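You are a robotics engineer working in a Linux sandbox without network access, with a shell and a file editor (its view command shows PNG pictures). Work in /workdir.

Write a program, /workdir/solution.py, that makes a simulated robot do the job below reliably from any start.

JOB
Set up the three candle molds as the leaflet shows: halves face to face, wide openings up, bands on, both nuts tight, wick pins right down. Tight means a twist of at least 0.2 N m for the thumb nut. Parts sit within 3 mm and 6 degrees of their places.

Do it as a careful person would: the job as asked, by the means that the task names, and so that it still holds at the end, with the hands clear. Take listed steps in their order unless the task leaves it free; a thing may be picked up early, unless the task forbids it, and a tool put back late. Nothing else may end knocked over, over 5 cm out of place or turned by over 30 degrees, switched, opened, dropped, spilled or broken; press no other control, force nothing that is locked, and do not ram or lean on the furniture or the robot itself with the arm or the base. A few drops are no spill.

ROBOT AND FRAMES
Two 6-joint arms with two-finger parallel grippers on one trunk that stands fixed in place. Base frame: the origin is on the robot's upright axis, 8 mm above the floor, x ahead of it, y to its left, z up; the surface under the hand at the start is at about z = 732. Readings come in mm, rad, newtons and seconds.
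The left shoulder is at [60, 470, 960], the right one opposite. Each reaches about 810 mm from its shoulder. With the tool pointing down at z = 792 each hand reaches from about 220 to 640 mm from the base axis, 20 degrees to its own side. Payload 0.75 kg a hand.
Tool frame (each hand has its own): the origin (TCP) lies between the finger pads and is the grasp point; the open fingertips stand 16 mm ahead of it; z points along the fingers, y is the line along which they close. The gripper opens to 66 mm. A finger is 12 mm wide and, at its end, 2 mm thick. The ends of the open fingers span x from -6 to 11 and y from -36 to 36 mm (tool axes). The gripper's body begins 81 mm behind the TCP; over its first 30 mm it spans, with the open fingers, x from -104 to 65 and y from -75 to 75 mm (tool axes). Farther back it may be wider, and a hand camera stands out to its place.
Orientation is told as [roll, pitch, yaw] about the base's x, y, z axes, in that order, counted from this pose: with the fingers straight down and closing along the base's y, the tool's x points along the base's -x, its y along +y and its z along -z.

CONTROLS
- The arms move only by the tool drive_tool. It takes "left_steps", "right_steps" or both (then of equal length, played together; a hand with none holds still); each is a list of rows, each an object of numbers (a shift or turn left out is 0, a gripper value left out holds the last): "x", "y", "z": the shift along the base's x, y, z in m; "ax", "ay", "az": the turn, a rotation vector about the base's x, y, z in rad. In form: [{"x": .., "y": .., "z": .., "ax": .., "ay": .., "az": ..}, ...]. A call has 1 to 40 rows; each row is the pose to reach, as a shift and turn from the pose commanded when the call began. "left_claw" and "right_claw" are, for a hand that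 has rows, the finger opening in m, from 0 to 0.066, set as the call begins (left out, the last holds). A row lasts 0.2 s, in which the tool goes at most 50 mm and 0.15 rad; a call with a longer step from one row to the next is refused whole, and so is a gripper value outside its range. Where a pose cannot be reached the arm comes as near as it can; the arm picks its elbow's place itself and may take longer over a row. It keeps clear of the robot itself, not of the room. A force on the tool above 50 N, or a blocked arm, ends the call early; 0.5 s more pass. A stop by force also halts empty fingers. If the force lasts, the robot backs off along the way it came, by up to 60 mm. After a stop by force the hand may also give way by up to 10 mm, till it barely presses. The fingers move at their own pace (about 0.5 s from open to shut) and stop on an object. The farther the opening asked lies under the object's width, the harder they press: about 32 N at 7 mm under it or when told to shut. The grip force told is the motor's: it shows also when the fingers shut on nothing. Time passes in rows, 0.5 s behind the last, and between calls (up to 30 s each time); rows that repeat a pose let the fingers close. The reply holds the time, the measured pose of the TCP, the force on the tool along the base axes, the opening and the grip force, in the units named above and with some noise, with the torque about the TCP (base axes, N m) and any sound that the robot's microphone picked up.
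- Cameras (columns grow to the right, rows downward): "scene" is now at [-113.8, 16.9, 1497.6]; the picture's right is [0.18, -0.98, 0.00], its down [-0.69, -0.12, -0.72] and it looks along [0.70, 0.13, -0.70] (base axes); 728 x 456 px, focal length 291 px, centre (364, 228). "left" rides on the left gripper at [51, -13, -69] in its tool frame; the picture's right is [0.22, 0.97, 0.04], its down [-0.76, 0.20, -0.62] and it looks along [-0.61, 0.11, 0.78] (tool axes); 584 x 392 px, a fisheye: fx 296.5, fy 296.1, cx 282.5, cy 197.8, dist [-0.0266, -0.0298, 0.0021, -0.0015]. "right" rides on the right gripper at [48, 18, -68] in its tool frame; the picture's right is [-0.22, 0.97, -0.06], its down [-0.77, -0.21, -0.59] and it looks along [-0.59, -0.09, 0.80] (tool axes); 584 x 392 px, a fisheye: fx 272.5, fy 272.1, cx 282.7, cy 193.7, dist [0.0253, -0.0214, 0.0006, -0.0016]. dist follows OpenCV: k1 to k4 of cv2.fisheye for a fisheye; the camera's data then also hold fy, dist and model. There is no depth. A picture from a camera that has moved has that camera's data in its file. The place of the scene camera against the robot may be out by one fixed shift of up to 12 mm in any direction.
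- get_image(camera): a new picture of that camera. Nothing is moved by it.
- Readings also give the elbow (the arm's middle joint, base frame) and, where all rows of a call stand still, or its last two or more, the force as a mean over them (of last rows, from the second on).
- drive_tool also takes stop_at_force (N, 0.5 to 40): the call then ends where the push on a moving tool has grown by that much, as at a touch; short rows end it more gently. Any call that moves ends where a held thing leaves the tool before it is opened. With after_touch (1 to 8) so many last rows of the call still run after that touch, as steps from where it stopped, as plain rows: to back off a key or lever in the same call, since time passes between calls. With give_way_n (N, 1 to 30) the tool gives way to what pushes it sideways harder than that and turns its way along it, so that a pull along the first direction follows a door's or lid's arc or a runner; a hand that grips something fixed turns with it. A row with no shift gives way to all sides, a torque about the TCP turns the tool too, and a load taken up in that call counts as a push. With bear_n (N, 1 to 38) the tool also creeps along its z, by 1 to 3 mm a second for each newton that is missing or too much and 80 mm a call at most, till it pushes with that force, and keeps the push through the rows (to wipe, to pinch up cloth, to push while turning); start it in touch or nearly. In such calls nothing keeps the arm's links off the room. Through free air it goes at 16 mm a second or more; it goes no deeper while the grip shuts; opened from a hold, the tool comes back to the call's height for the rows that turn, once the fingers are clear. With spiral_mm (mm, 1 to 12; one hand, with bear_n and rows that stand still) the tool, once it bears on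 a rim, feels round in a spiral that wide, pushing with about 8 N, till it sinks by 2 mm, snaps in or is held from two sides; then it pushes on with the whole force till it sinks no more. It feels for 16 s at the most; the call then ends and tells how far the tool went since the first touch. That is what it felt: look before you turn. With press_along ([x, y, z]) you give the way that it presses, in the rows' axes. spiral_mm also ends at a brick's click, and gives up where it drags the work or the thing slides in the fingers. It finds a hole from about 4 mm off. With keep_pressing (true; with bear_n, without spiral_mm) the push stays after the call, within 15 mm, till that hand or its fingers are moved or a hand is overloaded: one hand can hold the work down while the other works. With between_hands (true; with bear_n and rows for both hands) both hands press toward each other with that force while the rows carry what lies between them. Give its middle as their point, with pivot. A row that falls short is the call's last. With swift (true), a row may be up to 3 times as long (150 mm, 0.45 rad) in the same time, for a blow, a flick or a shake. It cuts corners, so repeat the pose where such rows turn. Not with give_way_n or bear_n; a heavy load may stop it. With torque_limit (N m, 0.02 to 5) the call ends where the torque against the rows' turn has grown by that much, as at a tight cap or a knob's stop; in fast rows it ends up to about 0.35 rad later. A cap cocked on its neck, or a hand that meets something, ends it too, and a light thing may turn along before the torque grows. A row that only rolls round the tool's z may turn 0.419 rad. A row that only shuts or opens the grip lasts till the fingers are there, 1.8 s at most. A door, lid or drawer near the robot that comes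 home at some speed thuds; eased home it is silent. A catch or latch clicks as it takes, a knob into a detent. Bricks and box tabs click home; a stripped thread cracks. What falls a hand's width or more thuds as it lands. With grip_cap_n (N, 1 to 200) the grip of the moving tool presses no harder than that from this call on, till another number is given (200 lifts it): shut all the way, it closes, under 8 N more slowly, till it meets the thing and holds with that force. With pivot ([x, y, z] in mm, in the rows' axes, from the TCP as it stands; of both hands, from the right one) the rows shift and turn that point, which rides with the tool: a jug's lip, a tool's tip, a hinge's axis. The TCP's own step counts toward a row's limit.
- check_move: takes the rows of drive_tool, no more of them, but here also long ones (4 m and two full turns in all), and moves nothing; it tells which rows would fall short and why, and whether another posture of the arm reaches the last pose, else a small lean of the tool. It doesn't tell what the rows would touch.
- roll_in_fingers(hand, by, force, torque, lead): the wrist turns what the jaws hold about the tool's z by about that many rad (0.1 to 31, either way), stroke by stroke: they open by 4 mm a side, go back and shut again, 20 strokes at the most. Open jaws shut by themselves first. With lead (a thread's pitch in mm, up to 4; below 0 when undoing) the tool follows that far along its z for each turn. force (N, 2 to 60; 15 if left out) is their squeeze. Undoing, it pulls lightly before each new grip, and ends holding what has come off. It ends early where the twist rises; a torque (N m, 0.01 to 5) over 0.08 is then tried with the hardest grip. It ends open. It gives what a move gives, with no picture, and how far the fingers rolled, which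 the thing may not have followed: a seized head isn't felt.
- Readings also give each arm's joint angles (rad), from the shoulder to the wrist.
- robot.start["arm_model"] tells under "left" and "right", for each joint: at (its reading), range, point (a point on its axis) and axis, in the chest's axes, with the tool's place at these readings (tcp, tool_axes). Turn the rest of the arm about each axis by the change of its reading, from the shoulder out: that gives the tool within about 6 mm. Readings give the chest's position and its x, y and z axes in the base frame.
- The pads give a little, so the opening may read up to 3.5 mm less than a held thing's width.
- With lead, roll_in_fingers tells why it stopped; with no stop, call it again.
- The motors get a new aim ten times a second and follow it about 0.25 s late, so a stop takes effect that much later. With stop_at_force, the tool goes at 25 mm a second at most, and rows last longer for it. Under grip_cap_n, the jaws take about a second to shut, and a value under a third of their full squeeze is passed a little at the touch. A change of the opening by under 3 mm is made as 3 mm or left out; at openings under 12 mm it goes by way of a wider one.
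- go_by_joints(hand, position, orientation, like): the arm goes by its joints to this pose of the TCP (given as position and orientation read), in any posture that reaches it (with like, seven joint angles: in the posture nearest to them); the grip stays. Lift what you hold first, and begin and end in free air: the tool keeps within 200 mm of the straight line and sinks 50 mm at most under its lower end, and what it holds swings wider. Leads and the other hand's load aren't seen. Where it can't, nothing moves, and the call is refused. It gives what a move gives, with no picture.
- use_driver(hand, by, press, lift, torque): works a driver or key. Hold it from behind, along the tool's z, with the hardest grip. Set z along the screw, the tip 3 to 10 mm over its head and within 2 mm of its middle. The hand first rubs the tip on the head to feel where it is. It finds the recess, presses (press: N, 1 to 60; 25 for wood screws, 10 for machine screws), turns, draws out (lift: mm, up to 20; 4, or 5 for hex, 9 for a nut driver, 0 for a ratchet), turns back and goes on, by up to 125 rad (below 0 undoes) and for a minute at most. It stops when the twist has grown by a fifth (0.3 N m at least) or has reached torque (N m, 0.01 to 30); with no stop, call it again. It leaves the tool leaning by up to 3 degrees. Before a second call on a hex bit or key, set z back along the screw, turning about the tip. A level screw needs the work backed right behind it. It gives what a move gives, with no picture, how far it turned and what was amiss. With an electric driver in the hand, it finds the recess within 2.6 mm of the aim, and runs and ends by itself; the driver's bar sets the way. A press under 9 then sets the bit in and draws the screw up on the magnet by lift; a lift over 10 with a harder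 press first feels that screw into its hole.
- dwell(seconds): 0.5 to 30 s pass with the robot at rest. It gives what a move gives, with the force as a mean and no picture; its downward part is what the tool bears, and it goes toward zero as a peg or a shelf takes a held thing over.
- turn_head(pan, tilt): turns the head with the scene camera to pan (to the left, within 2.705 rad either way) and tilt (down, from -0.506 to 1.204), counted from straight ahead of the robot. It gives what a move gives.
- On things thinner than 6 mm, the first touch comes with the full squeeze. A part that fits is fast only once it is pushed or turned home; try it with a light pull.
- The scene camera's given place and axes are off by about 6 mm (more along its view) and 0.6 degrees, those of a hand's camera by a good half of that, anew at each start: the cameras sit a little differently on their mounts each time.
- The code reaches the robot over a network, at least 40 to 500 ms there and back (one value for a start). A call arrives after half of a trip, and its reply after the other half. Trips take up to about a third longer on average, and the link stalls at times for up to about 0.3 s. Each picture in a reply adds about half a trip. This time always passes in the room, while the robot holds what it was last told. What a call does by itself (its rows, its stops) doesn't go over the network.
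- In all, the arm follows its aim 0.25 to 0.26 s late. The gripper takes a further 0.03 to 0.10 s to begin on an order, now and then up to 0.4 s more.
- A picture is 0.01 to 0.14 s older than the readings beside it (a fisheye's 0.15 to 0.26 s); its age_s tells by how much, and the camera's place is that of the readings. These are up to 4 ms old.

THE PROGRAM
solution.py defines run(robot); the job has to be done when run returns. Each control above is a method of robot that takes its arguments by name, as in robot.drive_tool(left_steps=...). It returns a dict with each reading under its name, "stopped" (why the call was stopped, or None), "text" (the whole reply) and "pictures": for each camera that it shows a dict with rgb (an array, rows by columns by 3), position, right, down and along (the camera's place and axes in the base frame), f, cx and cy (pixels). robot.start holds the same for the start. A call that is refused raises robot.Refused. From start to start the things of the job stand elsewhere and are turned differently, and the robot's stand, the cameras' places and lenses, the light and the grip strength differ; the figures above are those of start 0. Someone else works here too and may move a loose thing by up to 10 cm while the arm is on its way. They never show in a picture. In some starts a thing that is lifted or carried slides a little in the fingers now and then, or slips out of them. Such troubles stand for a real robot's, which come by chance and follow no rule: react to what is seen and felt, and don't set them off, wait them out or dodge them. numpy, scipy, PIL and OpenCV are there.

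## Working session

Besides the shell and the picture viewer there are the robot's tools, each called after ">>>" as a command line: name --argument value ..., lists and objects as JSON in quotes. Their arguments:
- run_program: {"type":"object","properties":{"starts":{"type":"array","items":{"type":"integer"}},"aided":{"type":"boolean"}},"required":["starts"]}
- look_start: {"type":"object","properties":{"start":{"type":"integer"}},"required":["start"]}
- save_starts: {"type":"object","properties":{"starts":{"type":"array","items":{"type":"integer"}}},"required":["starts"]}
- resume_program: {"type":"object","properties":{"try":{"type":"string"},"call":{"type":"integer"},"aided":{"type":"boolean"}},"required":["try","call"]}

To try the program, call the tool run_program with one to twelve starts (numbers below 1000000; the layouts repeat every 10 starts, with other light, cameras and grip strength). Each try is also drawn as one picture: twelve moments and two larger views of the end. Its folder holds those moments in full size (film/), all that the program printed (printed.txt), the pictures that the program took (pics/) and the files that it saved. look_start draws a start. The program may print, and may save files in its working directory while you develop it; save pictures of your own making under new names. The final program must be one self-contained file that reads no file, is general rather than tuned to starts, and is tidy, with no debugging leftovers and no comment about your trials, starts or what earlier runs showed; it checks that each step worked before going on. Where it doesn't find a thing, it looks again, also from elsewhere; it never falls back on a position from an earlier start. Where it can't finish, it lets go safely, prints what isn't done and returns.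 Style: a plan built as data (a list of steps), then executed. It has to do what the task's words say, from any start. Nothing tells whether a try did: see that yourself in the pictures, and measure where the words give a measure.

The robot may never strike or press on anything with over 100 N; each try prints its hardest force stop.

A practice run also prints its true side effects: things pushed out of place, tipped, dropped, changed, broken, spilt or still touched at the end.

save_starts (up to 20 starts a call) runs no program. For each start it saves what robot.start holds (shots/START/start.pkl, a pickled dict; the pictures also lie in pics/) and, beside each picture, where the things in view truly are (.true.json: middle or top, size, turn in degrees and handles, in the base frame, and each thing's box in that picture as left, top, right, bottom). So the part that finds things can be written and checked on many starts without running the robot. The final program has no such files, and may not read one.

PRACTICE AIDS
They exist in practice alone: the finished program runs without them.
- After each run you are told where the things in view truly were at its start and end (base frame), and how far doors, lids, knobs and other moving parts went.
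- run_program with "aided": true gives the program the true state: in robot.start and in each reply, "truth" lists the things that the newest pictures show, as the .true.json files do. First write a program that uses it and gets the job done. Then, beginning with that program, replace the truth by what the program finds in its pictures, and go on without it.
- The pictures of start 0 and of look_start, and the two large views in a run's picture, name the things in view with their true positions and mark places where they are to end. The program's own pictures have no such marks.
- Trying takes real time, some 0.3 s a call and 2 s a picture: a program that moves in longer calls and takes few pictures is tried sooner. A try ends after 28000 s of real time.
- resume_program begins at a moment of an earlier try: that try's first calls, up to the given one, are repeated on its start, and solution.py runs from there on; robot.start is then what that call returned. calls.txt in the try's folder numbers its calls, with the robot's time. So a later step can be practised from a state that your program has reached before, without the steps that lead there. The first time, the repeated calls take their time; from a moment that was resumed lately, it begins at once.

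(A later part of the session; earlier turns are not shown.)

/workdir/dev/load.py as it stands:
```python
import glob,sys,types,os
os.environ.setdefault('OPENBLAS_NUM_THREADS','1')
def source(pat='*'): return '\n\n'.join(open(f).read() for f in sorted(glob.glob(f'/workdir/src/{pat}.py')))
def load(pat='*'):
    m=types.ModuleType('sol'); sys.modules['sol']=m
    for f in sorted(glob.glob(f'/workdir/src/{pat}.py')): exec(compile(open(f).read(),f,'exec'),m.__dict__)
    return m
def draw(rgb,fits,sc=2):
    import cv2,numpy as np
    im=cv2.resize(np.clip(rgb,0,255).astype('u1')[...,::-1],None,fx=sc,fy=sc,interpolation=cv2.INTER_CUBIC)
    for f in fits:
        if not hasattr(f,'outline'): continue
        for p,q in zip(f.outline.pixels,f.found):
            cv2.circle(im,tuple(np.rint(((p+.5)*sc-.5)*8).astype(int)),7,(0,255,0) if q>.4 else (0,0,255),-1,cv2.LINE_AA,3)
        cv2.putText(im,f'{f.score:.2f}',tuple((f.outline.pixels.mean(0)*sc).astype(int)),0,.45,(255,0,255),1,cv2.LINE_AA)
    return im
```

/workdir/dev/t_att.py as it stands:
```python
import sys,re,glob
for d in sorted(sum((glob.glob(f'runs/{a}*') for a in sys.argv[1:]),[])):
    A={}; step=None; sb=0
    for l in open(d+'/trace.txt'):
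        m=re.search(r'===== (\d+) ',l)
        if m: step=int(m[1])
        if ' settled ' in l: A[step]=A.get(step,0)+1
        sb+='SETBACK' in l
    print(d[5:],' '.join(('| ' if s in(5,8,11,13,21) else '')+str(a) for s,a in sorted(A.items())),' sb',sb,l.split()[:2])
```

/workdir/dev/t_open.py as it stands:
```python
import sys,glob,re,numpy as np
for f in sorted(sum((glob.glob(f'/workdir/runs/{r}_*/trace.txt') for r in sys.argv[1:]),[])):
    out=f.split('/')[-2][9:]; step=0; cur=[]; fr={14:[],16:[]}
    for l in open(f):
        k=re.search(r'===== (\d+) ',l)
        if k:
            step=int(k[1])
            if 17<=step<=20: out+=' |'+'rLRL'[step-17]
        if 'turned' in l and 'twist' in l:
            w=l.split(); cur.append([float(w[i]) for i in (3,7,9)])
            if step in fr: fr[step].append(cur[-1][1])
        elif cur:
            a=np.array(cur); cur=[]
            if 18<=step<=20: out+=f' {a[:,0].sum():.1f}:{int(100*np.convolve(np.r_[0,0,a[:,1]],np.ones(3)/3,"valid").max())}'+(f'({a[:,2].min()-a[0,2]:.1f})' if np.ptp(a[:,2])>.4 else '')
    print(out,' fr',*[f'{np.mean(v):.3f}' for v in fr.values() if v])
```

>>> run_program --starts '[92,93,94,95,96,97,98,99,100,101]' --aided true

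```text
start 92: the program ran to its end; ended at 2385 s after 990 calls; force stops 0; side effects: none; picture: runs/046_start92/film.png
truly, at the start (base frame, mm): mold base middle [549.0, -9.0, 814.0], turned -86.0 degrees; mold half middle [262.0, 206.0, 784.0], turned 0.0 degrees; mold half middle [416.0, 225.0, 784.0], turned 128.0 degrees; mold half middle [429.0, 415.0, 784.0], turned -92.0 degrees; mold half middle [719.0, 194.0, 784.0], turned 141.0 degrees; mold half middle [709.0, 273.0, 784.0], turned -76.0 degrees; mold half middle [281.0, 93.0, 784.0], turned -101.0 degrees; mold band middle [523.0, -273.0, 754.0], turned 32.0 degrees; wick pin middle [595.0, -290.0, 817.0], turned -88.0 degrees; mold band middle [526.0, -359.0, 754.0], turned 78.0 degrees; wick pin middle [597.0, -352.0, 817.0], turned -88.0 degrees; mold band middle [495.0, -447.0, 754.0], turned 122.0 degrees; pouring plate middle [456.0, 26.0, 764.0], turned 105.0 degrees; pin bridge middle [364.0, -127.0, 757.0], turned -100.0 degrees; thumb nut middle [477.0, -305.0, 754.0], turned 95.0 degrees; thumb nut middle [285.0, -244.0, 746.0], turned -59.0 degrees
truly, at the end (base frame, mm): mold base middle [265.0, 13.0, 814.0], turned -88.0 degrees; mold half middle [279.0, -73.0, 793.0], turned -88.0 degrees; mold half middle [277.0, 14.0, 793.0], turned -88.0 degrees; mold half middle [252.0, 100.0, 793.0], turned 92.0 degrees; mold half middle [256.0, -74.0, 793.0], turned 92.0 degrees; mold half middle [254.0, 14.0, 793.0], turned 92.0 degrees; mold half middle [274.0, 101.0, 793.0], turned -88.0 degrees; mold band middle [267.0, -73.0, 821.0], turned -88.0 degrees; wick pin middle [263.0, 100.0, 819.0], turned -25.0 degrees; mold band middle [266.0, 14.0,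 821.0], turned 91.0 degrees; wick pin middle [265.0, 14.0, 819.0], turned -12.0 degrees; mold band middle [264.0, 101.0, 821.0], turned 92.0 degrees; wick pin middle [268.0, -72.0, 819.0], turned -3.0 degrees; pouring plate middle [266.0, 13.0, 843.0], turned -88.0 degrees; pin bridge middle [265.0, 14.0, 860.0], turned 91.0 degrees; thumb nut middle [269.0, -125.0, 880.0], turned 67.0 degrees
The molds are set up.

start 93: the program ran to its end; ended at 2390 s after 1000 calls; force stops 0; side effects: none; picture: runs/046_start93/film.png
truly, at the start (base frame, mm): mold base middle [568.0, 20.0, 815.0], turned -86.0 degrees; mold half middle [741.0, 288.0, 786.0], turned 16.0 degrees; mold half middle [677.0, 63.0, 786.0], turned 120.0 degrees; mold half middle [460.0, 380.0, 786.0], turned 176.0 degrees; mold half middle [712.0, 343.0, 786.0], turned -170.0 degrees; mold half middle [575.0, 493.0, 786.0], turned 16.0 degrees; mold half middle [430.0, 272.0, 786.0], turned -22.0 degrees; mold band middle [517.0, -232.0, 755.0], turned 42.0 degrees; wick pin middle [590.0, -243.0, 818.0], turned -83.0 degrees; mold band middle [515.0, -309.0, 755.0], turned -159.0 degrees; wick pin middle [598.0, -304.0, 818.0], turned -83.0 degrees; mold band middle [487.0, -425.0, 753.0], turned -168.0 degrees; wick pin middle [606.0, -364.0, 818.0], turned -83.0 degrees; pouring plate middle [490.0, -15.0, 765.0], turned -82.0 degrees; pin bridge middle [327.0, 113.0, 753.0], turned 80.0 degrees; thumb nut middle [481.0, -257.0, 755.0], turned 123.0 degrees
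truly, at the end (base frame, mm): mold base middle [267.0, 13.0, 815.0], turned -92.0 degrees; mold half middle [256.0, 13.0, 794.0], turned 88.0 degrees; mold half middle [254.0, -73.0, 794.0], turned 88.0 degrees; mold half middle [281.0, 99.0, 794.0], turned -91.0 degrees; mold half middle [258.0, 99.0, 794.0], turned 88.0 degrees; mold half middle [276.0, -74.0, 794.0], turned -92.0 degrees; mold band middle [270.0, 100.0, 822.0], turned 88.0 degrees; wick pin middle [271.0, 100.0, 820.0], turned 71.0 degrees; mold band middle [267.0, 13.0, 822.0], turned 88.0 degrees; wick pin middle [265.0, -73.0, 820.0], turned -10.0 degrees; mold band middle [264.0, -73.0, 822.0], turned 88.0 degrees; wick pin middle [268.0, 13.0, 820.0], turned -3.0 degrees; pouring plate middle [267.0, 13.0, 843.0], turned -91.0 degrees; pin bridge middle [267.0, 13.0, 861.0], turned -91.0 degrees; thumb nut middle [263.0, -124.0, 881.0], turned -92.0 degrees; thumb nut middle [270.0, 150.0, 881.0], turned -20.0 degrees
The molds are set up.

start 94: the program ran to its end; ended at 4465 s after 1638 calls; force stops 0; side effects: none; picture: runs/046_start94/film.png
truly, at the start (base frame, mm): mold base middle [533.0, 200.0, 810.0], turned -84.0 degrees; mold half middle [330.0, 487.0, 781.0], turned -77.0 degrees; mold half middle [635.0, 492.0, 781.0], turned -51.0 degrees; mold half middle [432.0, 429.0, 789.0], turned -100.0 degrees; mold half middle [308.0, 334.0, 781.0], turned -77.0 degrees; mold half middle [663.0, 615.0, 781.0], turned -116.0 degrees; mold half middle [591.0, 268.0, 781.0], turned 100.0 degrees; mold band middle [556.0, -18.0, 751.0], turned -133.0 degrees; wick pin middle [607.0, -23.0, 813.0], turned -86.0 degrees; mold band middle [532.0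, -82.0, 751.0], turned 164.0 degrees; wick pin middle [611.0, -83.0, 813.0], turned -86.0 degrees; mold band middle [612.0, -276.0, 743.0], turned 31.0 degrees; wick pin middle [615.0, -143.0, 813.0], turned -86.0 degrees; pouring plate middle [417.0, 182.0, 761.0], turned -105.0 degrees; pin bridge middle [296.0, 60.0, 749.0], turned -71.0 degrees; thumb nut middle [409.0, -32.0, 743.0], turned -7.0 degrees
truly, at the end (base frame, mm): mold base middle [265.0, 18.0, 810.0], turned -89.0 degrees; mold half middle [253.0, 102.0, 789.0], turned 91.0 degrees; mold half middle [256.0, -67.0, 789.0], turned 91.0 degrees; mold half middle [278.0, -67.0, 789.0], turned -89.0 degrees; mold half middle [275.0, 103.0, 789.0], turned -89.0 degrees; mold half middle [255.0, 17.0, 789.0], turned 91.0 degrees; mold half middle [277.0, 18.0, 789.0], turned -89.0 degrees; mold band middle [267.0, -67.0, 817.0], turned -89.0 degrees; wick pin middle [267.0, -66.0, 815.0], turned -113.0 degrees; mold band middle [266.0, 17.0, 817.0], turned -89.0 degrees; wick pin middle [265.0, 103.0, 814.0], turned -19.0 degrees; mold band middle [264.0, 103.0, 817.0], turned 91.0 degrees; wick pin middle [267.0, 19.0, 814.0], turned -66.0 degrees; pouring plate middle [266.0, 18.0, 837.0], turned -89.0 degrees; pin bridge middle [266.0, 18.0, 854.0], turned -89.0 degrees; thumb nut middle [267.0, -117.0, 874.0], turned 154.0 degrees
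The molds are set up.

start 95: the program ran to its end; ended at 3743 s after 1380 calls; force stops 0; side effects: none; picture: runs/046_start95/film.png
truly, at the start (base frame, mm): mold base middle [546.0, 66.0, 805.0], turned -93.0 degrees; mold half middle [325.0, 392.0, 778.0], turned -158.0 degrees; mold half middle [449.0, 591.0, 778.0], turned -2.0 degrees; mold half middle [359.0, 243.0, 778.0], turned -175.0 degrees; mold half middle [566.0, 446.0, 785.0], turned -61.0 degrees; mold half middle [639.0, 79.0, 778.0], turned -146.0 degrees; mold half middle [433.0, 278.0, 778.0], turned 176.0 degrees; mold band middle [538.0, -162.0, 749.0], turned 104.0 degrees; wick pin middle [590.0, -187.0, 807.0], turned -94.0 degrees; mold band middle [534.0, -257.0, 749.0], turned 76.0 degrees; wick pin middle [585.0, -243.0, 807.0], turned -94.0 degrees; mold band middle [577.0, -358.0, 747.0], turned 112.0 degrees; wick pin middle [581.0, -299.0, 807.0], turned -94.0 degrees; pouring plate middle [462.0, 55.0, 761.0], turned -91.0 degrees; pin bridge middle [317.0, 20.0, 748.0], turned -85.0 degrees; thumb nut middle [427.0, -181.0, 742.0], turned -109.0 degrees
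truly, at the end (base frame, mm): mold base middle [268.0, 28.0, 805.0], turned -93.0 degrees; mold half middle [257.0, 29.0, 785.0], turned 87.0 degrees; mold half middle [275.0, -52.0, 785.0], turned -93.0 degrees; mold half middle [254.0, -51.0, 785.0], turned 87.0 degrees; mold half middle [278.0, 28.0, 785.0], turned -93.0 degrees; mold half middle [261.0, 108.0, 785.0], turned 87.0 degrees; mold half middle [282.0, 107.0, 785.0], turned -93.0 degrees; mold band middle [264.0, -52.0, 811.0], turned 87.0 degrees; wick pin middle [264.0, -50.0, 809.0], turned 29.0 degrees; mold band middle [267.0, 29.0, 811.0], turned 87.0 degrees; wick pin middle [269.0, 29.0, 809.0], turned 70.0 degrees; mold band middle [271.0, 108.0, 811.0], turned 87.0 degrees; wick pin middle [273.0, 109.0, 809.0], turned 70.0 degrees; pouring plate middle [268.0, 28.0, 831.0], turned -93.0 degrees; pin bridge middle [268.0, 29.0, 847.0], turned 87.0 degrees; thumb nut middle [262.0, -98.0, 865.0], turned 10.0 degrees
The molds are set up.

start 96: the program ran to its end; ended at 2404 s after 1012 calls; force stops 0; side effects: none; picture: runs/046_start96/film.png
truly, at the start (base frame, mm): mold base middle [579.0, 121.0, 824.0], turned -104.0 degrees; mold half middle [455.0, 451.0, 795.0], turned -137.0 degrees; mold half middle [421.0, 292.0, 795.0], turned -24.0 degrees; mold half middle [519.0, -278.0, 803.0], turned -95.0 degrees; mold half middle [418.0, 542.0, 795.0], turned 173.0 degrees; mold half middle [683.0, 165.0, 795.0], turned 31.0 degrees; mold half middle [762.0, 317.0, 795.0], turned -13.0 degrees; mold band middle [564.0, 494.0, 765.0], turned -76.0 degrees; wick pin middle [628.0, 486.0, 827.0], turned -83.0 degrees; mold band middle [583.0, 392.0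, 765.0], turned -100.0 degrees; mold band middle [521.0, -383.0, 757.0], turned -110.0 degrees; wick pin middle [642.0, 366.0, 827.0], turned -83.0 degrees; pouring plate middle [451.0, 104.0, 775.0], turned 106.0 degrees; pin bridge middle [349.0, 27.0, 767.0], turned -98.0 degrees; thumb nut middle [453.0, -172.0, 757.0], turned -177.0 degrees; thumb nut middle [517.0, 337.0, 765.0], turned -20.0 degrees
truly, at the end (base frame, mm): mold base middle [272.0, 12.0, 824.0], turned -92.0 degrees; mold half middle [284.0, 11.0, 803.0], turned -92.0 degrees; mold half middle [286.0, 98.0, 803.0], turned -92.0 degrees; mold half middle [281.0, -73.0, 803.0], turned -92.0 degrees; mold half middle [264.0, 99.0, 803.0], turned 88.0 degrees; mold half middle [261.0, 12.0, 803.0], turned 88.0 degrees; mold half middle [258.0, -73.0, 803.0], turned 88.0 degrees; mold band middle [273.0, 11.0, 831.0], turned 88.0 degrees; wick pin middle [272.0, 13.0, 829.0], turned -9.0 degrees; mold band middle [270.0, -73.0, 831.0], turned 88.0 degrees; wick pin middle [276.0, 98.0, 829.0], turned -179.0 degrees; mold band middle [276.0, 99.0, 831.0], turned -92.0 degrees; wick pin middle [269.0, -72.0, 829.0], turned -8.0 degrees; pouring plate middle [272.0, 12.0, 852.0], turned -92.0 degrees; pin bridge middle [272.0, 12.0, 870.0], turned 88.0 degrees; thumb nut middle [268.0, -124.0, 890.0], turned -149.0 degrees
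The molds are set up.

start 97: the program ran to its end; ended at 2401 s after 1000 calls; force stops 0; side effects: none; picture: runs/046_start97/film.png
truly, at the start (base frame, mm): mold base middle [592.0, 153.0, 827.0], turned -101.0 degrees; mold half middle [703.0, 459.0, 796.0], turned 76.0 degrees; mold half middle [341.0, 423.0, 796.0], turned -3.0 degrees; mold half middle [295.0, 128.0, 796.0], turned -135.0 degrees; mold half middle [633.0, 543.0, 804.0], turned -94.0 degrees; mold half middle [780.0, 437.0, 796.0], turned 80.0 degrees; mold half middle [431.0, 398.0, 796.0], turned 142.0 degrees; mold band middle [532.0, -97.0, 763.0], turned 43.0 degrees; wick pin middle [612.0, -89.0, 830.0], turned -75.0 degrees; mold band middle [558.0, -170.0, 763.0], turned 94.0 degrees; wick pin middle [628.0, -151.0, 830.0], turned -75.0 degrees; mold band middle [525.0, -319.0, 760.0], turned 20.0 degrees; wick pin middle [645.0, -213.0, 830.0], turned -75.0 degrees; pouring plate middle [472.0, 160.0, 773.0], turned 92.0 degrees; pin bridge middle [400.0, 128.0, 768.0], turned 100.0 degrees; thumb nut middle [484.0, -149.0, 763.0], turned 142.0 degrees
truly, at the end (base frame, mm): mold base middle [263.0, 16.0, 827.0], turned -90.0 degrees; mold half middle [252.0, 108.0, 804.0], turned 90.0 degrees; mold half middle [275.0, -75.0, 804.0], turned -90.0 degrees; mold half middle [276.0, 108.0, 804.0], turned -90.0 degrees; mold half middle [251.0, 17.0, 804.0], turned 90.0 degrees; mold half middle [251.0, -74.0, 804.0], turned 90.0 degrees; mold half middle [275.0, 17.0, 804.0], turned -90.0 degrees; mold band middle [263.0, -74.0, 834.0], turned -90.0 degrees; wick pin middle [264.0, -74.0, 832.0], turned -90.0 degrees; mold band middle [264.0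, 18.0, 834.0], turned 90.0 degrees; wick pin middle [265.0, 106.0, 832.0], turned 6.0 degrees; mold band middle [264.0, 107.0, 834.0], turned 90.0 degrees; wick pin middle [265.0, 17.0, 832.0], turned -48.0 degrees; pouring plate middle [263.0, 16.0, 857.0], turned -90.0 degrees; pin bridge middle [264.0, 16.0, 875.0], turned -90.0 degrees; thumb nut middle [262.0, -129.0, 896.0], turned 68.0 degrees
The molds are set up.

start 98: the program ran to its end; ended at 2568 s after 1117 calls; force stops 0; side effects: none; picture: runs/046_start98/film.png
truly, at the start (base frame, mm): mold base middle [635.0, 86.0, 822.0], turned 90.0 degrees; mold half middle [613.0, 574.0, 792.0], turned 164.0 degrees; mold half middle [768.0, 416.0, 792.0], turned -89.0 degrees; mold half middle [414.0, 198.0, 792.0], turned -94.0 degrees; mold half middle [681.0, 377.0, 792.0], turned -103.0 degrees; mold half middle [411.0, 309.0, 792.0], turned -110.0 degrees; mold half middle [401.0, 373.0, 792.0], turned 167.0 degrees; mold band middle [575.0, -164.0, 761.0], turned 147.0 degrees; wick pin middle [672.0, -176.0, 825.0], turned -91.0 degrees; mold band middle [610.0, -258.0, 761.0], turned 95.0 degrees; wick pin middle [672.0, -238.0, 825.0], turned -91.0 degrees; mold band middle [561.0, -346.0, 761.0], turned 94.0 degrees; wick pin middle [671.0, -300.0, 825.0], turned -91.0 degrees; pouring plate middle [485.0, 82.0, 771.0], turned -83.0 degrees; pin bridge middle [364.0, -50.0, 759.0], turned -86.0 degrees; thumb nut middle [550.0, -216.0, 761.0], turned -112.0 degrees
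truly, at the end (base frame, mm): mold base middle [266.0, 14.0, 822.0], turned 89.0 degrees; mold half middle [278.0, 14.0, 800.0], turned -91.0 degrees; mold half middle [253.0, -74.0, 800.0], turned 89.0 degrees; mold half middle [279.0, 101.0, 800.0], turned -91.0 degrees; mold half middle [255.0, 13.0, 800.0], turned 89.0 degrees; mold half middle [276.0, -74.0, 800.0], turned -91.0 degrees; mold half middle [257.0, 101.0, 800.0], turned 89.0 degrees; mold band middle [267.0, 14.0, 829.0], turned 89.0 degrees; wick pin middle [264.0, -75.0, 827.0], turned -96.0 degrees; mold band middle [265.0, -74.0, 829.0], turned 89.0 degrees; wick pin middle [268.0, 101.0, 827.0], turned -5.0 degrees; mold band middle [268.0, 102.0, 829.0], turned 89.0 degrees; wick pin middle [267.0, 14.0, 827.0], turned -69.0 degrees; pouring plate middle [266.0, 13.0, 851.0], turned -91.0 degrees; pin bridge middle [266.0, 13.0, 868.0], turned -91.0 degrees; thumb nut middle [263.0, -126.0, 889.0], turned 79.0 degrees
The molds are set up.

start 99: the program ran to its end; ended at 2521 s after 1135 calls; force stops 0; side effects: none; picture: runs/046_start99/film.png
truly, at the start (base frame, mm): mold base middle [578.0, 53.0, 816.0], turned -91.0 degrees; mold half middle [791.0, 422.0, 788.0], turned -16.0 degrees; mold half middle [365.0, 325.0, 788.0], turned 56.0 degrees; mold half middle [438.0, 277.0, 788.0], turned -133.0 degrees; mold half middle [776.0, 251.0, 788.0], turned -57.0 degrees; mold half middle [669.0, 67.0, 788.0], turned 64.0 degrees; mold half middle [325.0, 171.0, 788.0], turned -139.0 degrees; mold band middle [476.0, -219.0, 758.0], turned -62.0 degrees; wick pin middle [585.0, -227.0, 819.0], turned -81.0 degrees; mold band middle [534.0, -296.0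, 758.0], turned -167.0 degrees; wick pin middle [594.0, -286.0, 819.0], turned -81.0 degrees; mold band middle [533.0, -414.0, 756.0], turned 126.0 degrees; wick pin middle [603.0, -345.0, 819.0], turned -81.0 degrees; pouring plate middle [482.0, 22.0, 768.0], turned -86.0 degrees; pin bridge middle [392.0, 42.0, 763.0], turned 98.0 degrees; thumb nut middle [311.0, -101.0, 750.0], turned 0.0 degrees
truly, at the end (base frame, mm): mold base middle [261.0, 13.0, 816.0], turned -92.0 degrees; mold half middle [252.0, 97.0, 795.0], turned 88.0 degrees; mold half middle [270.0, -71.0, 795.0], turned -92.0 degrees; mold half middle [272.0, 13.0, 795.0], turned -92.0 degrees; mold half middle [248.0, -70.0, 795.0], turned 88.0 degrees; mold half middle [250.0, 14.0, 795.0], turned 88.0 degrees; mold band middle [263.0, 96.0, 823.0], turned -92.0 degrees; wick pin middle [264.0, 97.0, 821.0], turned 57.0 degrees; mold band middle [259.0, -70.0, 823.0], turned -92.0 degrees; wick pin middle [260.0, 12.0, 821.0], turned -13.0 degrees; mold band middle [260.0, 14.0, 823.0], turned 88.0 degrees; wick pin middle [258.0, -72.0, 821.0], turned 72.0 degrees; pouring plate middle [261.0, 13.0, 844.0], turned -92.0 degrees; pin bridge middle [261.0, 13.0, 861.0], turned -92.0 degrees; thumb nut middle [264.0, 147.0, 880.0], turned -3.0 degrees; thumb nut middle [257.0, -120.0, 880.0], turned -141.0 degrees
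The molds are set up.

start 100: the program ran to its end; ended at 2347 s after 1087 calls; force stops 0; side effects: none; picture: runs/046_start100/film.png
truly, at the start (base frame, mm): mold base middle [582.0, 75.0, 803.0], turned -92.0 degrees; mold half middle [728.0, 307.0, 775.0], turned -81.0 degrees; mold half middle [488.0, 536.0, 775.0], turned 11.0 degrees; mold half middle [490.0, 269.0, 775.0], turned -49.0 degrees; mold half middle [728.0, 394.0, 775.0], turned -105.0 degrees; mold half middle [416.0, 403.0, 775.0], turned -94.0 degrees; mold half middle [429.0, 338.0, 775.0], turned -24.0 degrees; mold band middle [528.0, -135.0, 747.0], turned 62.0 degrees; wick pin middle [608.0, -167.0, 806.0], turned -91.0 degrees; mold band middle [529.0, -225.0, 747.0], turned -69.0 degrees; wick pin middle [630.0, -218.0, 806.0], turned -80.0 degrees; mold band middle [500.0, -392.0, 739.0], turned 105.0 degrees; wick pin middle [640.0, -274.0, 806.0], turned -100.0 degrees; pouring plate middle [440.0, 36.0, 757.0], turned 85.0 degrees; pin bridge middle [372.0, 61.0, 752.0], turned 84.0 degrees; thumb nut middle [424.0, -155.0, 739.0], turned 19.0 degrees
truly, at the end (base frame, mm): mold base middle [266.0, 17.0, 803.0], turned -88.0 degrees; mold half middle [259.0, -64.0, 783.0], turned 92.0 degrees; mold half middle [254.0, 98.0, 783.0], turned 92.0 degrees; mold half middle [275.0, 99.0, 783.0], turned -88.0 degrees; mold half middle [256.0, 17.0, 783.0], turned 92.0 degrees; mold half middle [280.0, -64.0, 783.0], turned -88.0 degrees; mold half middle [277.0, 18.0, 783.0], turned -88.0 degrees; mold band middle [269.0, -64.0, 810.0], turned -88.0 degrees; wick pin middle [264.0, 99.0, 808.0], turned 25.0 degrees; mold band middle [264.0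, 99.0, 810.0], turned -88.0 degrees; wick pin middle [267.0, 17.0, 808.0], turned -86.0 degrees; mold band middle [266.0, 17.0, 810.0], turned -88.0 degrees; wick pin middle [270.0, -64.0, 808.0], turned -74.0 degrees; pouring plate middle [267.0, 17.0, 830.0], turned -88.0 degrees; pin bridge middle [266.0, 17.0, 846.0], turned -88.0 degrees; thumb nut middle [262.0, 146.0, 866.0], turned 85.0 degrees
The molds are set up.

start 101: the program ran to its end; ended at 2287 s after 1048 calls; force stops 0; side effects: none; picture: runs/046_start101/film.png
truly, at the start (base frame, mm): mold base middle [636.0, 99.0, 805.0], turned -91.0 degrees; mold half middle [696.0, 346.0, 775.0], turned 50.0 degrees; mold half middle [421.0, 347.0, 775.0], turned -164.0 degrees; mold half middle [440.0, 438.0, 775.0], turned 122.0 degrees; mold half middle [604.0, 499.0, 783.0], turned -88.0 degrees; mold half middle [471.0, 579.0, 775.0], turned 158.0 degrees; mold half middle [722.0, 479.0, 775.0], turned 131.0 degrees; mold band middle [504.0, -142.0, 745.0], turned -165.0 degrees; wick pin middle [604.0, -153.0, 807.0], turned -85.0 degrees; mold band middle [547.0, -227.0, 745.0], turned 73.0 degrees; wick pin middle [609.0, -213.0, 807.0], turned -85.0 degrees; mold band middle [571.0, -333.0, 744.0], turned -164.0 degrees; wick pin middle [615.0, -273.0, 807.0], turned -85.0 degrees; pouring plate middle [479.0, 130.0, 755.0], turned 70.0 degrees; pin bridge middle [420.0, 158.0, 750.0], turned 63.0 degrees; thumb nut middle [406.0, -108.0, 737.0], turned -180.0 degrees
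truly, at the end (base frame, mm): mold base middle [270.0, 15.0, 805.0], turned -90.0 degrees; mold half middle [260.0, 15.0, 783.0], turned 90.0 degrees; mold half middle [282.0, 15.0, 783.0], turned -90.0 degrees; mold half middle [282.0, 100.0, 783.0], turned -90.0 degrees; mold half middle [281.0, -70.0, 783.0], turned -90.0 degrees; mold half middle [259.0, 100.0, 783.0], turned 90.0 degrees; mold half middle [259.0, -70.0, 783.0], turned 90.0 degrees; mold band middle [270.0, 15.0, 811.0], turned 90.0 degrees; wick pin middle [269.0, -71.0, 809.0], turned -53.0 degrees; mold band middle [270.0, -69.0, 811.0], turned 90.0 degrees; wick pin middle [271.0, 14.0, 809.0], turned -63.0 degrees; mold band middle [270.0, 101.0, 811.0], turned -90.0 degrees; wick pin middle [270.0, 100.0, 809.0], turned 53.0 degrees; pouring plate middle [271.0, 14.0, 833.0], turned -90.0 degrees; pin bridge middle [271.0, 14.0, 850.0], turned -90.0 degrees; thumb nut middle [270.0, 150.0, 870.0], turned 104.0 degrees
The molds are set up.
```

```bash
cd /workdir && ls && ls runs | tail -15 && grep SETBACK runs/046_start9[45]/trace.txt | cut -c1-220; python3 dev/t_att.py 046 | tail -30
```

```text
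dev
old
pics
runs
shots
solution.py
src
start0
v
041_start91
042_start85
043_start85
044_start87
045_start85
046_start100
046_start101
046_start92
046_start93
046_start94
046_start95
046_start96
046_start97
046_start98
046_start99
runs/046_start94/trace.txt:54 187s SETBACK the bridge isn't where it was
runs/046_start94/trace.txt:608 1819s SETBACK the bridge doesn't go in
runs/046_start94/trace.txt:755 2258s SETBACK the bridge doesn't go in
runs/046_start94/trace.txt:959 2848s SETBACK the bridge doesn't go in
runs/046_start94/trace.txt:970 2892s SETBACK the bridge can't be put there as it is held
runs/046_start95/trace.txt:113 378s SETBACK the half has slipped out
runs/046_start95/trace.txt:138 460s SETBACK the half has slipped out
runs/046_start95/trace.txt:209 656s SETBACK the half has slipped out
runs/046_start95/trace.txt:254 786s SETBACK the half has slipped out
runs/046_start95/trace.txt:411 1237s SETBACK the half has slipped out
runs/046_start95/trace.txt:639 1856s SETBACK the nut isn't where it was
runs/046_start95/trace.txt:819 2304s SETBACK the nut has slipped out
runs/046_start95/trace.txt:879 2542s SETBACK the nut can't be put there as it is held
runs/046_start95/trace.txt:914 2669s SETBACK the nut can't be put there as it is held
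046_start100 1 1 1 | 1 1 1 | 1 1 1 | 1 1 | 1 1 | 3 1 1  sb 0 ['1087', '2346s']
046_start101 1 1 1 | 1 1 1 | 13 1 1 | 1 1 | 1 1 | 1 1 1  sb 1 ['1048', '2287s']
046_start92 1 1 1 | 1 2 3 | 1 1 1 | 1 1 | 1 2 | 1 1 1  sb 0 ['990', '2385s']
046_start93 1 1 1 | 1 1 5 | 1 1 1 | 1 2 | 1 2 | 1 1 1  sb 1 ['1000', '2389s']
046_start94 1 1 1 | 1 1 1 | 1 1 1 | 1 37 | 1 4 | 1 1 1  sb 5 ['1638', '4465s']
046_start95 1 1 1 | 2 1 1 | 3 1 1 | 1 1 | 1 4 | 1 1 2  sb 9 ['1380', '3743s']
046_start96 1 1 1 | 1 1 2 | 1 1 2 | 1 2 | 1 1 | 1 1 1  sb 0 ['1012', '2404s']
046_start97 1 1 1 | 1 2 1 | 1 1 1 | 1 1 | 1 1 | 1 3 3  sb 2 ['1000', '2401s']
046_start98 1 1 1 | 2 1 1 | 1 1 1 | 1 3 | 1 2 | 1 1 1  sb 0 ['1117', '2568s']
046_start99 1 1 1 | 5 1 1 | 1 1 1 | 1 1 | 1 2 | 2 1 1  sb 2 ['1135', '2521s']
```

```bash
cd /workdir && cat dev/build.py && cat dev/tight.sh && python3 dev/t_open.py 046 | tail -40
```

```text
"""build.py [main=dev/x.py] [ck=runs/../cNNNN.ck] | final"""
import sys,base64,re; sys.path.insert(0,'/workdir/dev')
from load import source
a=dict(x.split('=') if '=' in x else (x,1) for x in sys.argv[1:]); s=source()
if 'final' in a: s=''.join(l for l in s.splitlines(True) if not l.rstrip().endswith('# DEV'))
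else:
    s+='\n\n'+open('/workdir/dev/harness.py').read()+'\n'+open(a.get('main','/workdir/dev/main.py')).read()
    s+=f"\n_STEPS=[{a.get('steps','')}]"
    s+=f"\n_UNTIL={int(a.get('until',999))}\n"
    import pickle,os
    def clock(f): return [x[2]['clock'] for x in pickle.load(open(os.path.dirname(f)+'/log.pkl','rb')) if x[3]<=int(f[-7:-3]) and 'clock' in x[2]][-1]
    s+='_STATE='+repr([(clock(f),int(f[-7:-3]),base64.b64encode(open(f,'rb').read())) for f in a['ck'].split(',')] if 'ck' in a else None)+'\n'
compile(s,'solution.py','exec'); open('/workdir/solution.py','w').write(s); print(len(s.splitlines()),'lines',len(s),'bytes')
sed -n '/===== 18/,/===== 21/p' /workdir/runs/$1/trace.txt | grep -v " look .*nut" | awk '/turned/{printf "%.2f/%d ", $4,$8*100; o=$10; next}{if(o)print "open " o; o=""; print substr($0,1,130)}' | grep -v '^$'
100 |r |L 5.2:3 2.9:41 |R 0.4:36 |L 0.2:31 0.2:34 0.1:35  fr 0.019 0.014
101 |r |L 5.2:24(-1.8) 0.5:36 |R 0.1:35 |L 0.2:38  fr 0.021 0.017
92 |r |L 4.7:41 |R 0.6:36(-1.4) |L 0.0:39  fr 0.024 0.021
93 |r |L 5.2:5 1.9:26 |R 0.2:35 |L 0.0:23  fr 0.023 0.022
94 |r |L 5.2:4 2.2:37 |R 0.1:37 |L 0.1:36  fr 0.033 0.026
95 |r |L 5.2:6 2.9:35 |R 0.1:36 |L 0.1:38  fr 0.028 0.028
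96 |r |L 5.2:7 4.2:28 0.1:36 |R 0.5:37(-1.7) |L 0.0:29  fr 0.027 0.029
97 |r |L 5.2:9(-1.8) 0.0:26 |R 0.7:36 |L 0.1:36  fr 0.016 0.020
98 |r |L 5.2:6 5.2:24(-2.2) 0.6:42(-2.2) |R 0.4:35(-1.4) |L 0.2:28 0.1:36  fr 0.026 0.023
99 |r |L 5.2:7 1.4:35 |R 0.2:38 |L 0.2:28 0.1:35  fr 0.029 0.033
```

```bash
cd /workdir && for s in 93 96 97; do echo "--- $s"; sh dev/tight.sh 046_start$s; done; grep -n "class Tightening" src/j_job.py; wc -l src/*
```

```text
--- 93
777 1872s ===== 18 tighten the left nut cpu 169
777 1872s   steady 1.00 [0.1 5.0 -8.7]
779 1878s   look right *plate:1.00/1
782 1885s   width 52.90 of 53.03
784 1890s   nut 1.14 base [263.3 14.1] -91.36
0.03/2 0.08/-1 0.16/2 0.25/4 0.25/1 0.25/3 0.25/-1 0.25/5 0.25/2 0.25/1 0.25/5 0.25/3 0.25/3 0.25/0 0.25/4 0.24/2 0.25/4 0.26/4 0.24/8 0.25/4 0.25/2 0.25/2 0.17/3 open 25.3
812 1930s   nut 1.23 base [265.1 14.2] -91.29
0.03/2 0.07/7 0.16/4 0.26/9 0.24/11 0.25/7 0.25/10 0.24/14 0.16/16 0.14/18 0.09/45 open 27.4
828 1959s   nut 0.18 base [265.1 14.3] -91.40
831 1966s ===== 19 tighten the right nut cpu 171
831 1966s   steady 1.00 [-0.1 -5.0 -8.7]
833 1971s   look left *plate:0.98/1 base:0.95/6
835 1978s   width 52.90 of 53.03
838 1990s   nut 0.24 base [264.7 13.6] -91.32
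0.00/27 0.02/35 0.04/28 0.02/31 0.04/31 0.03/35 0.04/33 0.03/39 open 25.5
851 2007s   nut 0.34 base [264.5 13.8] -91.37
854 2014s ===== 20 check that the left nut is still tight cpu 172
854 2014s   steady 1.00 [0.1 5.0 -8.7]
857 2026s   look right *plate:1.00/1
860 2034s   width 52.90 of 53.03
862 2042s   nut 0.26 base [264.8 14.1] -91.43
0.01/20 0.03/50 open 25.3
869 2052s   nut 0.23 base [264.9 14.0] -91.32
872 2059s ===== 21 push the left wick pin right down cpu 173
--- 96
778 1874s ===== 18 tighten the left nut cpu 153
778 1874s   steady 1.00 [0.2 5.0 -8.7]
780 1878s   look right *plate:0.95/3
782 1885s   width 52.40 of 52.30
784 1889s   nut 1.24 base [266.2 10.3] -92.61
0.03/3 0.08/7 0.16/2 0.25/4 0.25/9 0.25/6 0.25/9 0.25/6 0.25/4 0.25/5 0.25/6 0.26/7 0.24/7 0.25/7 0.26/1 0.25/4 0.24/6 0.25/5 0.25/2 0.25/1 0.25/2 0.25/3 0.18/3 open 25.2
812 1930s   nut 0.71 base [266.7 10.8] -92.40
0.04/3 0.08/1 0.15/3 0.25/2 0.25/4 0.25/6 0.24/1 0.24/6 0.26/8 0.25/7 0.25/6 0.24/9 0.26/6 0.25/11 0.24/10 0.25/11 0.24/19 0.12/18 0.09/23 0.08/21 0.06/26 0.04/31 0.04/27 0.03/23 0.03/20 open 27.2
842 1978s   nut -0.32 base [266.8 11.1] -92.52
0.00/32 0.02/37 0.03/41 open 25.5
850 1995s   nut -0.76 base [266.7 11.3] -92.66
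853 2002s ===== 19 tighten the right nut cpu 155
853 2002s   steady 1.00 [-0.2 -5.0 -8.7]
855 2010s   look left *plate:0.99/0 base:0.98/0
858 2017s   width 52.40 of 52.30
861 2028s   nut -0.28 base [266.6 11.3] -92.60
0.01/18 0.07/8 0.11/-7 0.11/7 0.10/33 0.03/36 0.02/43 open 25.2
873 2046s   nut -0.11 base [266.9 11.2] -92.65
876 2053s ===== 20 check that the left nut is still tight cpu 156
876 2053s   steady 1.00 [0.2 5.0 -8.7]
879 2063s   look right *plate:0.95/2
881 2070s   width 52.40 of 52.30
883 2077s   nut -0.16 base [266.9 11.1] -92.59
0.01/41 0.02/48 open 25.5
890 2088s   nut -0.47 base [267.0 11.6] -92.68
893 2095s ===== 21 push the left wick pin right down cpu 157
--- 97
738 1792s ===== 18 tighten the left nut cpu 152
738 1792s   steady 1.00 [0.0 5.0 -8.7]
740 1800s   look right *plate:0.99/1
742 1807s   width 55.80 of 55.78
744 1811s   nut 0.49 base [267.1 14.6] -90.66
0.03/2 0.08/3 0.16/0 0.25/4 0.25/2 0.25/2 0.25/3 0.25/1 0.25/-1 0.25/4 0.25/7 0.26/1 0.25/5 0.25/0 0.25/6 0.24/8 0.26/5 0.24/9 0.25/6 0.24/8 0.24/13 0.26/8 0.18/-2 open 27.3
773 1852s   nut 0.28 base [268.9 14.4] -90.45
0.00/34 0.03/45 open 28.5
780 1869s   nut -0.02 base [269.0 14.5] -90.68
783 1875s ===== 19 tighten the right nut cpu 154
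783 1875s   steady 1.00 [-0.0 -5.0 -8.7]
785 1883s   look left *plate:1.00/2 base:0.96/12
787 1890s   width 55.80 of 55.78
790 1901s   nut 0.36 base [268.2 13.7] -90.40
0.02/21 0.06/20 0.09/25 0.06/28 0.03/23 0.03/26 0.03/27 0.03/28 0.03/30 0.03/33 0.03/30 0.03/31 0.03/28 0.03/28 0.03/34 0.03/34 0.03/33 0.03/32 0.03/38 0.02/40 open 27.9
815 1933s   nut 0.26 base [268.8 13.6] -90.54
818 1940s ===== 20 check that the left nut is still tight cpu 155
818 1940s   steady 1.00 [0.0 5.0 -8.7]
821 1951s   look right *plate:0.99/1
823 1957s   width 55.80 of 55.79
825 1965s   nut 0.46 base [268.2 14.0] -90.59
0.00/35 0.03/39 0.03/34 open 28.5
833 1977s   nut 0.18 base [268.3 14.3] -90.51
836 1984s ===== 21 push the left wick pin right down cpu 156
642:class Tightening(Screwing):
   172 src/a_geometry.py
   236 src/b_shapes.py
   276 src/c_vision.py
   173 src/d_belief.py
   138 src/e_arms.py
   239 src/f_scene.py
   214 src/g_room.py
   246 src/h_rig.py
   305 src/i_hands.py
   671 src/j_job.py
    61 src/k_plan.py
  2731 total
```

```bash
cd /workdir && sed -n '/^class Screwing/,$p' src/j_job.py
```

```text
class Screwing:
    """Turning a nut on its stud, stroke by stroke."""

    # FEED: the thread's mm per rad; STROKE: the rad that the wrist turns in one go;
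    # DOWN: how high (mm) over the bridge a nut that rests on it may seem to be.
    FEED, STROKE, DOWN = 1.25 / (2 * np.pi), 5.2, 3.5

    def __init__(self, job, seat):
        self.job, self.nut = job, job.occupant(seat)
        self.grip = HANDLING["nut"].fitting[0]
        self.arm = job.free_arms(self.nut.middle())[0]
        self.place_other_hand(job.other(self.arm))
        job.go_past(self.arm, backed(self.arm.forward(self.posture()), BACK_OFF), self.grip.width + SPARE_OPENING)
        self.look()

    def place_other_hand(self, arm):
        self.job.park(arm)

    def height(self):
        return self.nut.value[2, 3] - BRIDGE_TOP * self.job.kit.scale

    def posture(self):
        """The joint angles at which a stroke begins."""
        scale = self.job.kit.scale
        T = self.job.base.pose() @ pose((scale * self.nut.seat.place[0], 0, scale * BRIDGE_TOP + max(self.height(), 0)))
        return np.r_[self.arm.joints(self.grip.tool(T, scale))[:5], -self.STROKE / 2]

    def look(self):
        self.nut.shake((0.1, 0.1, 0.4), 0.3)
        self.job.base.shake((1, 1, 0.1), (0.02, 0.02, 1), self.nut.middle())
        fits = self.job.look(self.arm, self.nut)[1]
        note('  nut', self.height(), 'base', self.job.base.pose()[:2, 3], heading(self.job.base.pose()[:, 0]) / DEG)  # DEV
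        if self.nut not in self.job.made_out(fits):
            raise Trouble("the nut isn't where it was")

    def grasp(self, force):
        job, arm = self.job, self.arm
        job.play({arm: [arm.command - (self.STROKE / 2 + arm.angles()[5]) * np.eye(6)[5]]})
        job.settle(arm, arm.forward(self.posture()), within=1.5)
        job.set_fingers({arm: 0}, 7, grip_cap_n=force)
        if abs(arm.opening + 1 - self.grip.width * job.kit.scale) > 6:
            raise Trouble("the fingers missed the nut")

    def release(self):
        eased = np.r_[self.arm.command[:5], self.arm.reading[5]]
        self.job.play({self.arm: [eased] * 4}, {self.arm: self.grip.width + SPARE_OPENING}, grip_cap_n=HARD_GRIP)
        self.look()

    def turn(self, by):
        arm, before = self.arm, self.arm.reading[5]
        self.job.play({arm: [arm.command + by * np.eye(6)[5]] * 2})
        self.nut.value = shifted(self.nut.value, (before - arm.reading[5]) * self.FEED * Z)
        note(f'  turned {arm.reading[5] - before:.3f} lag {arm.command[5] - arm.reading[5]:.3f} twist {arm.twist:.2f} open {arm.opening}')  # DEV

    def stroke(self, force, twist, most=STROKE):
        """Turn by some rad at most, in steps that shrink as the twist nears that much; gives the twist reached."""
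        arm, twists, reached, felt, step = self.arm, [0, 0], 0, 0, 0.04
        self.grasp(force)
        off_the_nut = arm.opening - 2.8
        while reached < twist and most > 0 and arm.opening > off_the_nut:
            self.turn(min(step, most))
            most -= step
            twists = twists[-2:] + [arm.twist]
            reached = max(reached, np.mean(twists), arm.twist - 0.1)
            if reached > LEAST_TWIST and arm.twist < reached - 0.07:
                break
            felt = max(reached, *twists, felt - 0.015)
            if felt > 0.13:
                step = np.clip(twist - felt - 0.05, 0.03, 1.5 * step)
            else:
                step = min(max(0.25, self.height() - 2), 2 * step)
        self.release()
        return reached

    def leave(self):
        self.job.glide(self.arm, backed(self.arm.pose(), BACK_OFF), 8)
        if self.height() > self.DOWN:
            self.nut.unseat()
            raise Trouble("the nut doesn't run down")

    def run_down(self):
        """Stop a little over the bridge: pressing on one end alone would lever the other end up."""
        stuck = max(self.height() - 2, self.DOWN)
        for strokes in range(12):
            left = (self.height() - 0.9) / self.FEED
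            if left < 1 or strokes == 5 and self.height() > stuck:
                break
            if self.stroke(LIGHT_GRIP, SNUG_TWIST, min(left, self.STROKE)) >= SNUG_TWIST or left < self.STROKE:
                break
        self.leave()

    def turn_till(self, twist):
        """Turn till the twist is that much, or nearly so where the fingers keep slipping."""
        twists = itertools.accumulate((self.stroke(HARD_GRIP, twist) for _ in range(6)), max)
        done = any(most >= twist or strokes > 2 and most >= LEAST_TWIST for strokes, most in enumerate(twists, 1))
        self.leave()
        if not done:
            raise Trouble("the nut doesn't get tight")


class Tightening(Screwing):
    """Screwing while the other hand holds the plate's far end, as the base may otherwise turn along."""

    def place_other_hand(self, arm):
        job, scale, plate = self.job, self.job.kit.scale, self.job.seated("plate")[0]
        swept = np.vstack([self.arm.cloud(np.r_[self.posture()[:5], roll]) for roll in np.arange(-3, 3, 0.5)])
        room, ratings = Room(job, [plate]), {}
        for grip in grips([(-self.nut.seat.place[0], 0, -3)], [90], 52, (30, 20, 40, 50, 10)):
            T = grip.tool(plate.pose(), scale)
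            gap = arm_gap(arm, arm.joints(T), open_hand(WIDE_OPEN), swept)
            ratings[grip] = grip.merit * room.rate(arm, T, grip.width * scale, 0) * ramp(gap, 15, 40)
        grip = max(ratings, key=ratings.get)
        note('  steady', ratings[grip], grip.tool(plate.pose(), scale)[:3, 2] * 10)  # DEV
        if ratings[grip] == 0:
            raise Trouble("the plate's end can't be reached")
        job.travel(arm, backed(grip.tool(plate.pose(), scale), BACK_OFF), WIDE_OPEN)
        job.base.shake((1, 1, 0.1), (0.02, 0.02, 1))
        if plate not in job.made_out(job.look(arm, plate)[1]):
            raise Trouble("the plate isn't where it was")
        job.reach_in(arm, grip.tool(plate.pose(), scale))
        job.set_fingers({arm: 0}, 7, grip_cap_n=LIGHT_GRIP)
        note('  width', arm.opening, 'of', grip.width * scale)  # DEV
        if abs(arm.opening + 1 - grip.width * scale) > 6:
            raise Trouble("the fingers missed the plate")

    def leave(self):
        other = self.job.other(self.arm)
        self.job.set_fingers({other: WIDE_OPEN}, grip_cap_n=HARD_GRIP)
        self.job.glide(other, backed(other.pose(), BACK_OFF), 8)
        super().leave()
```

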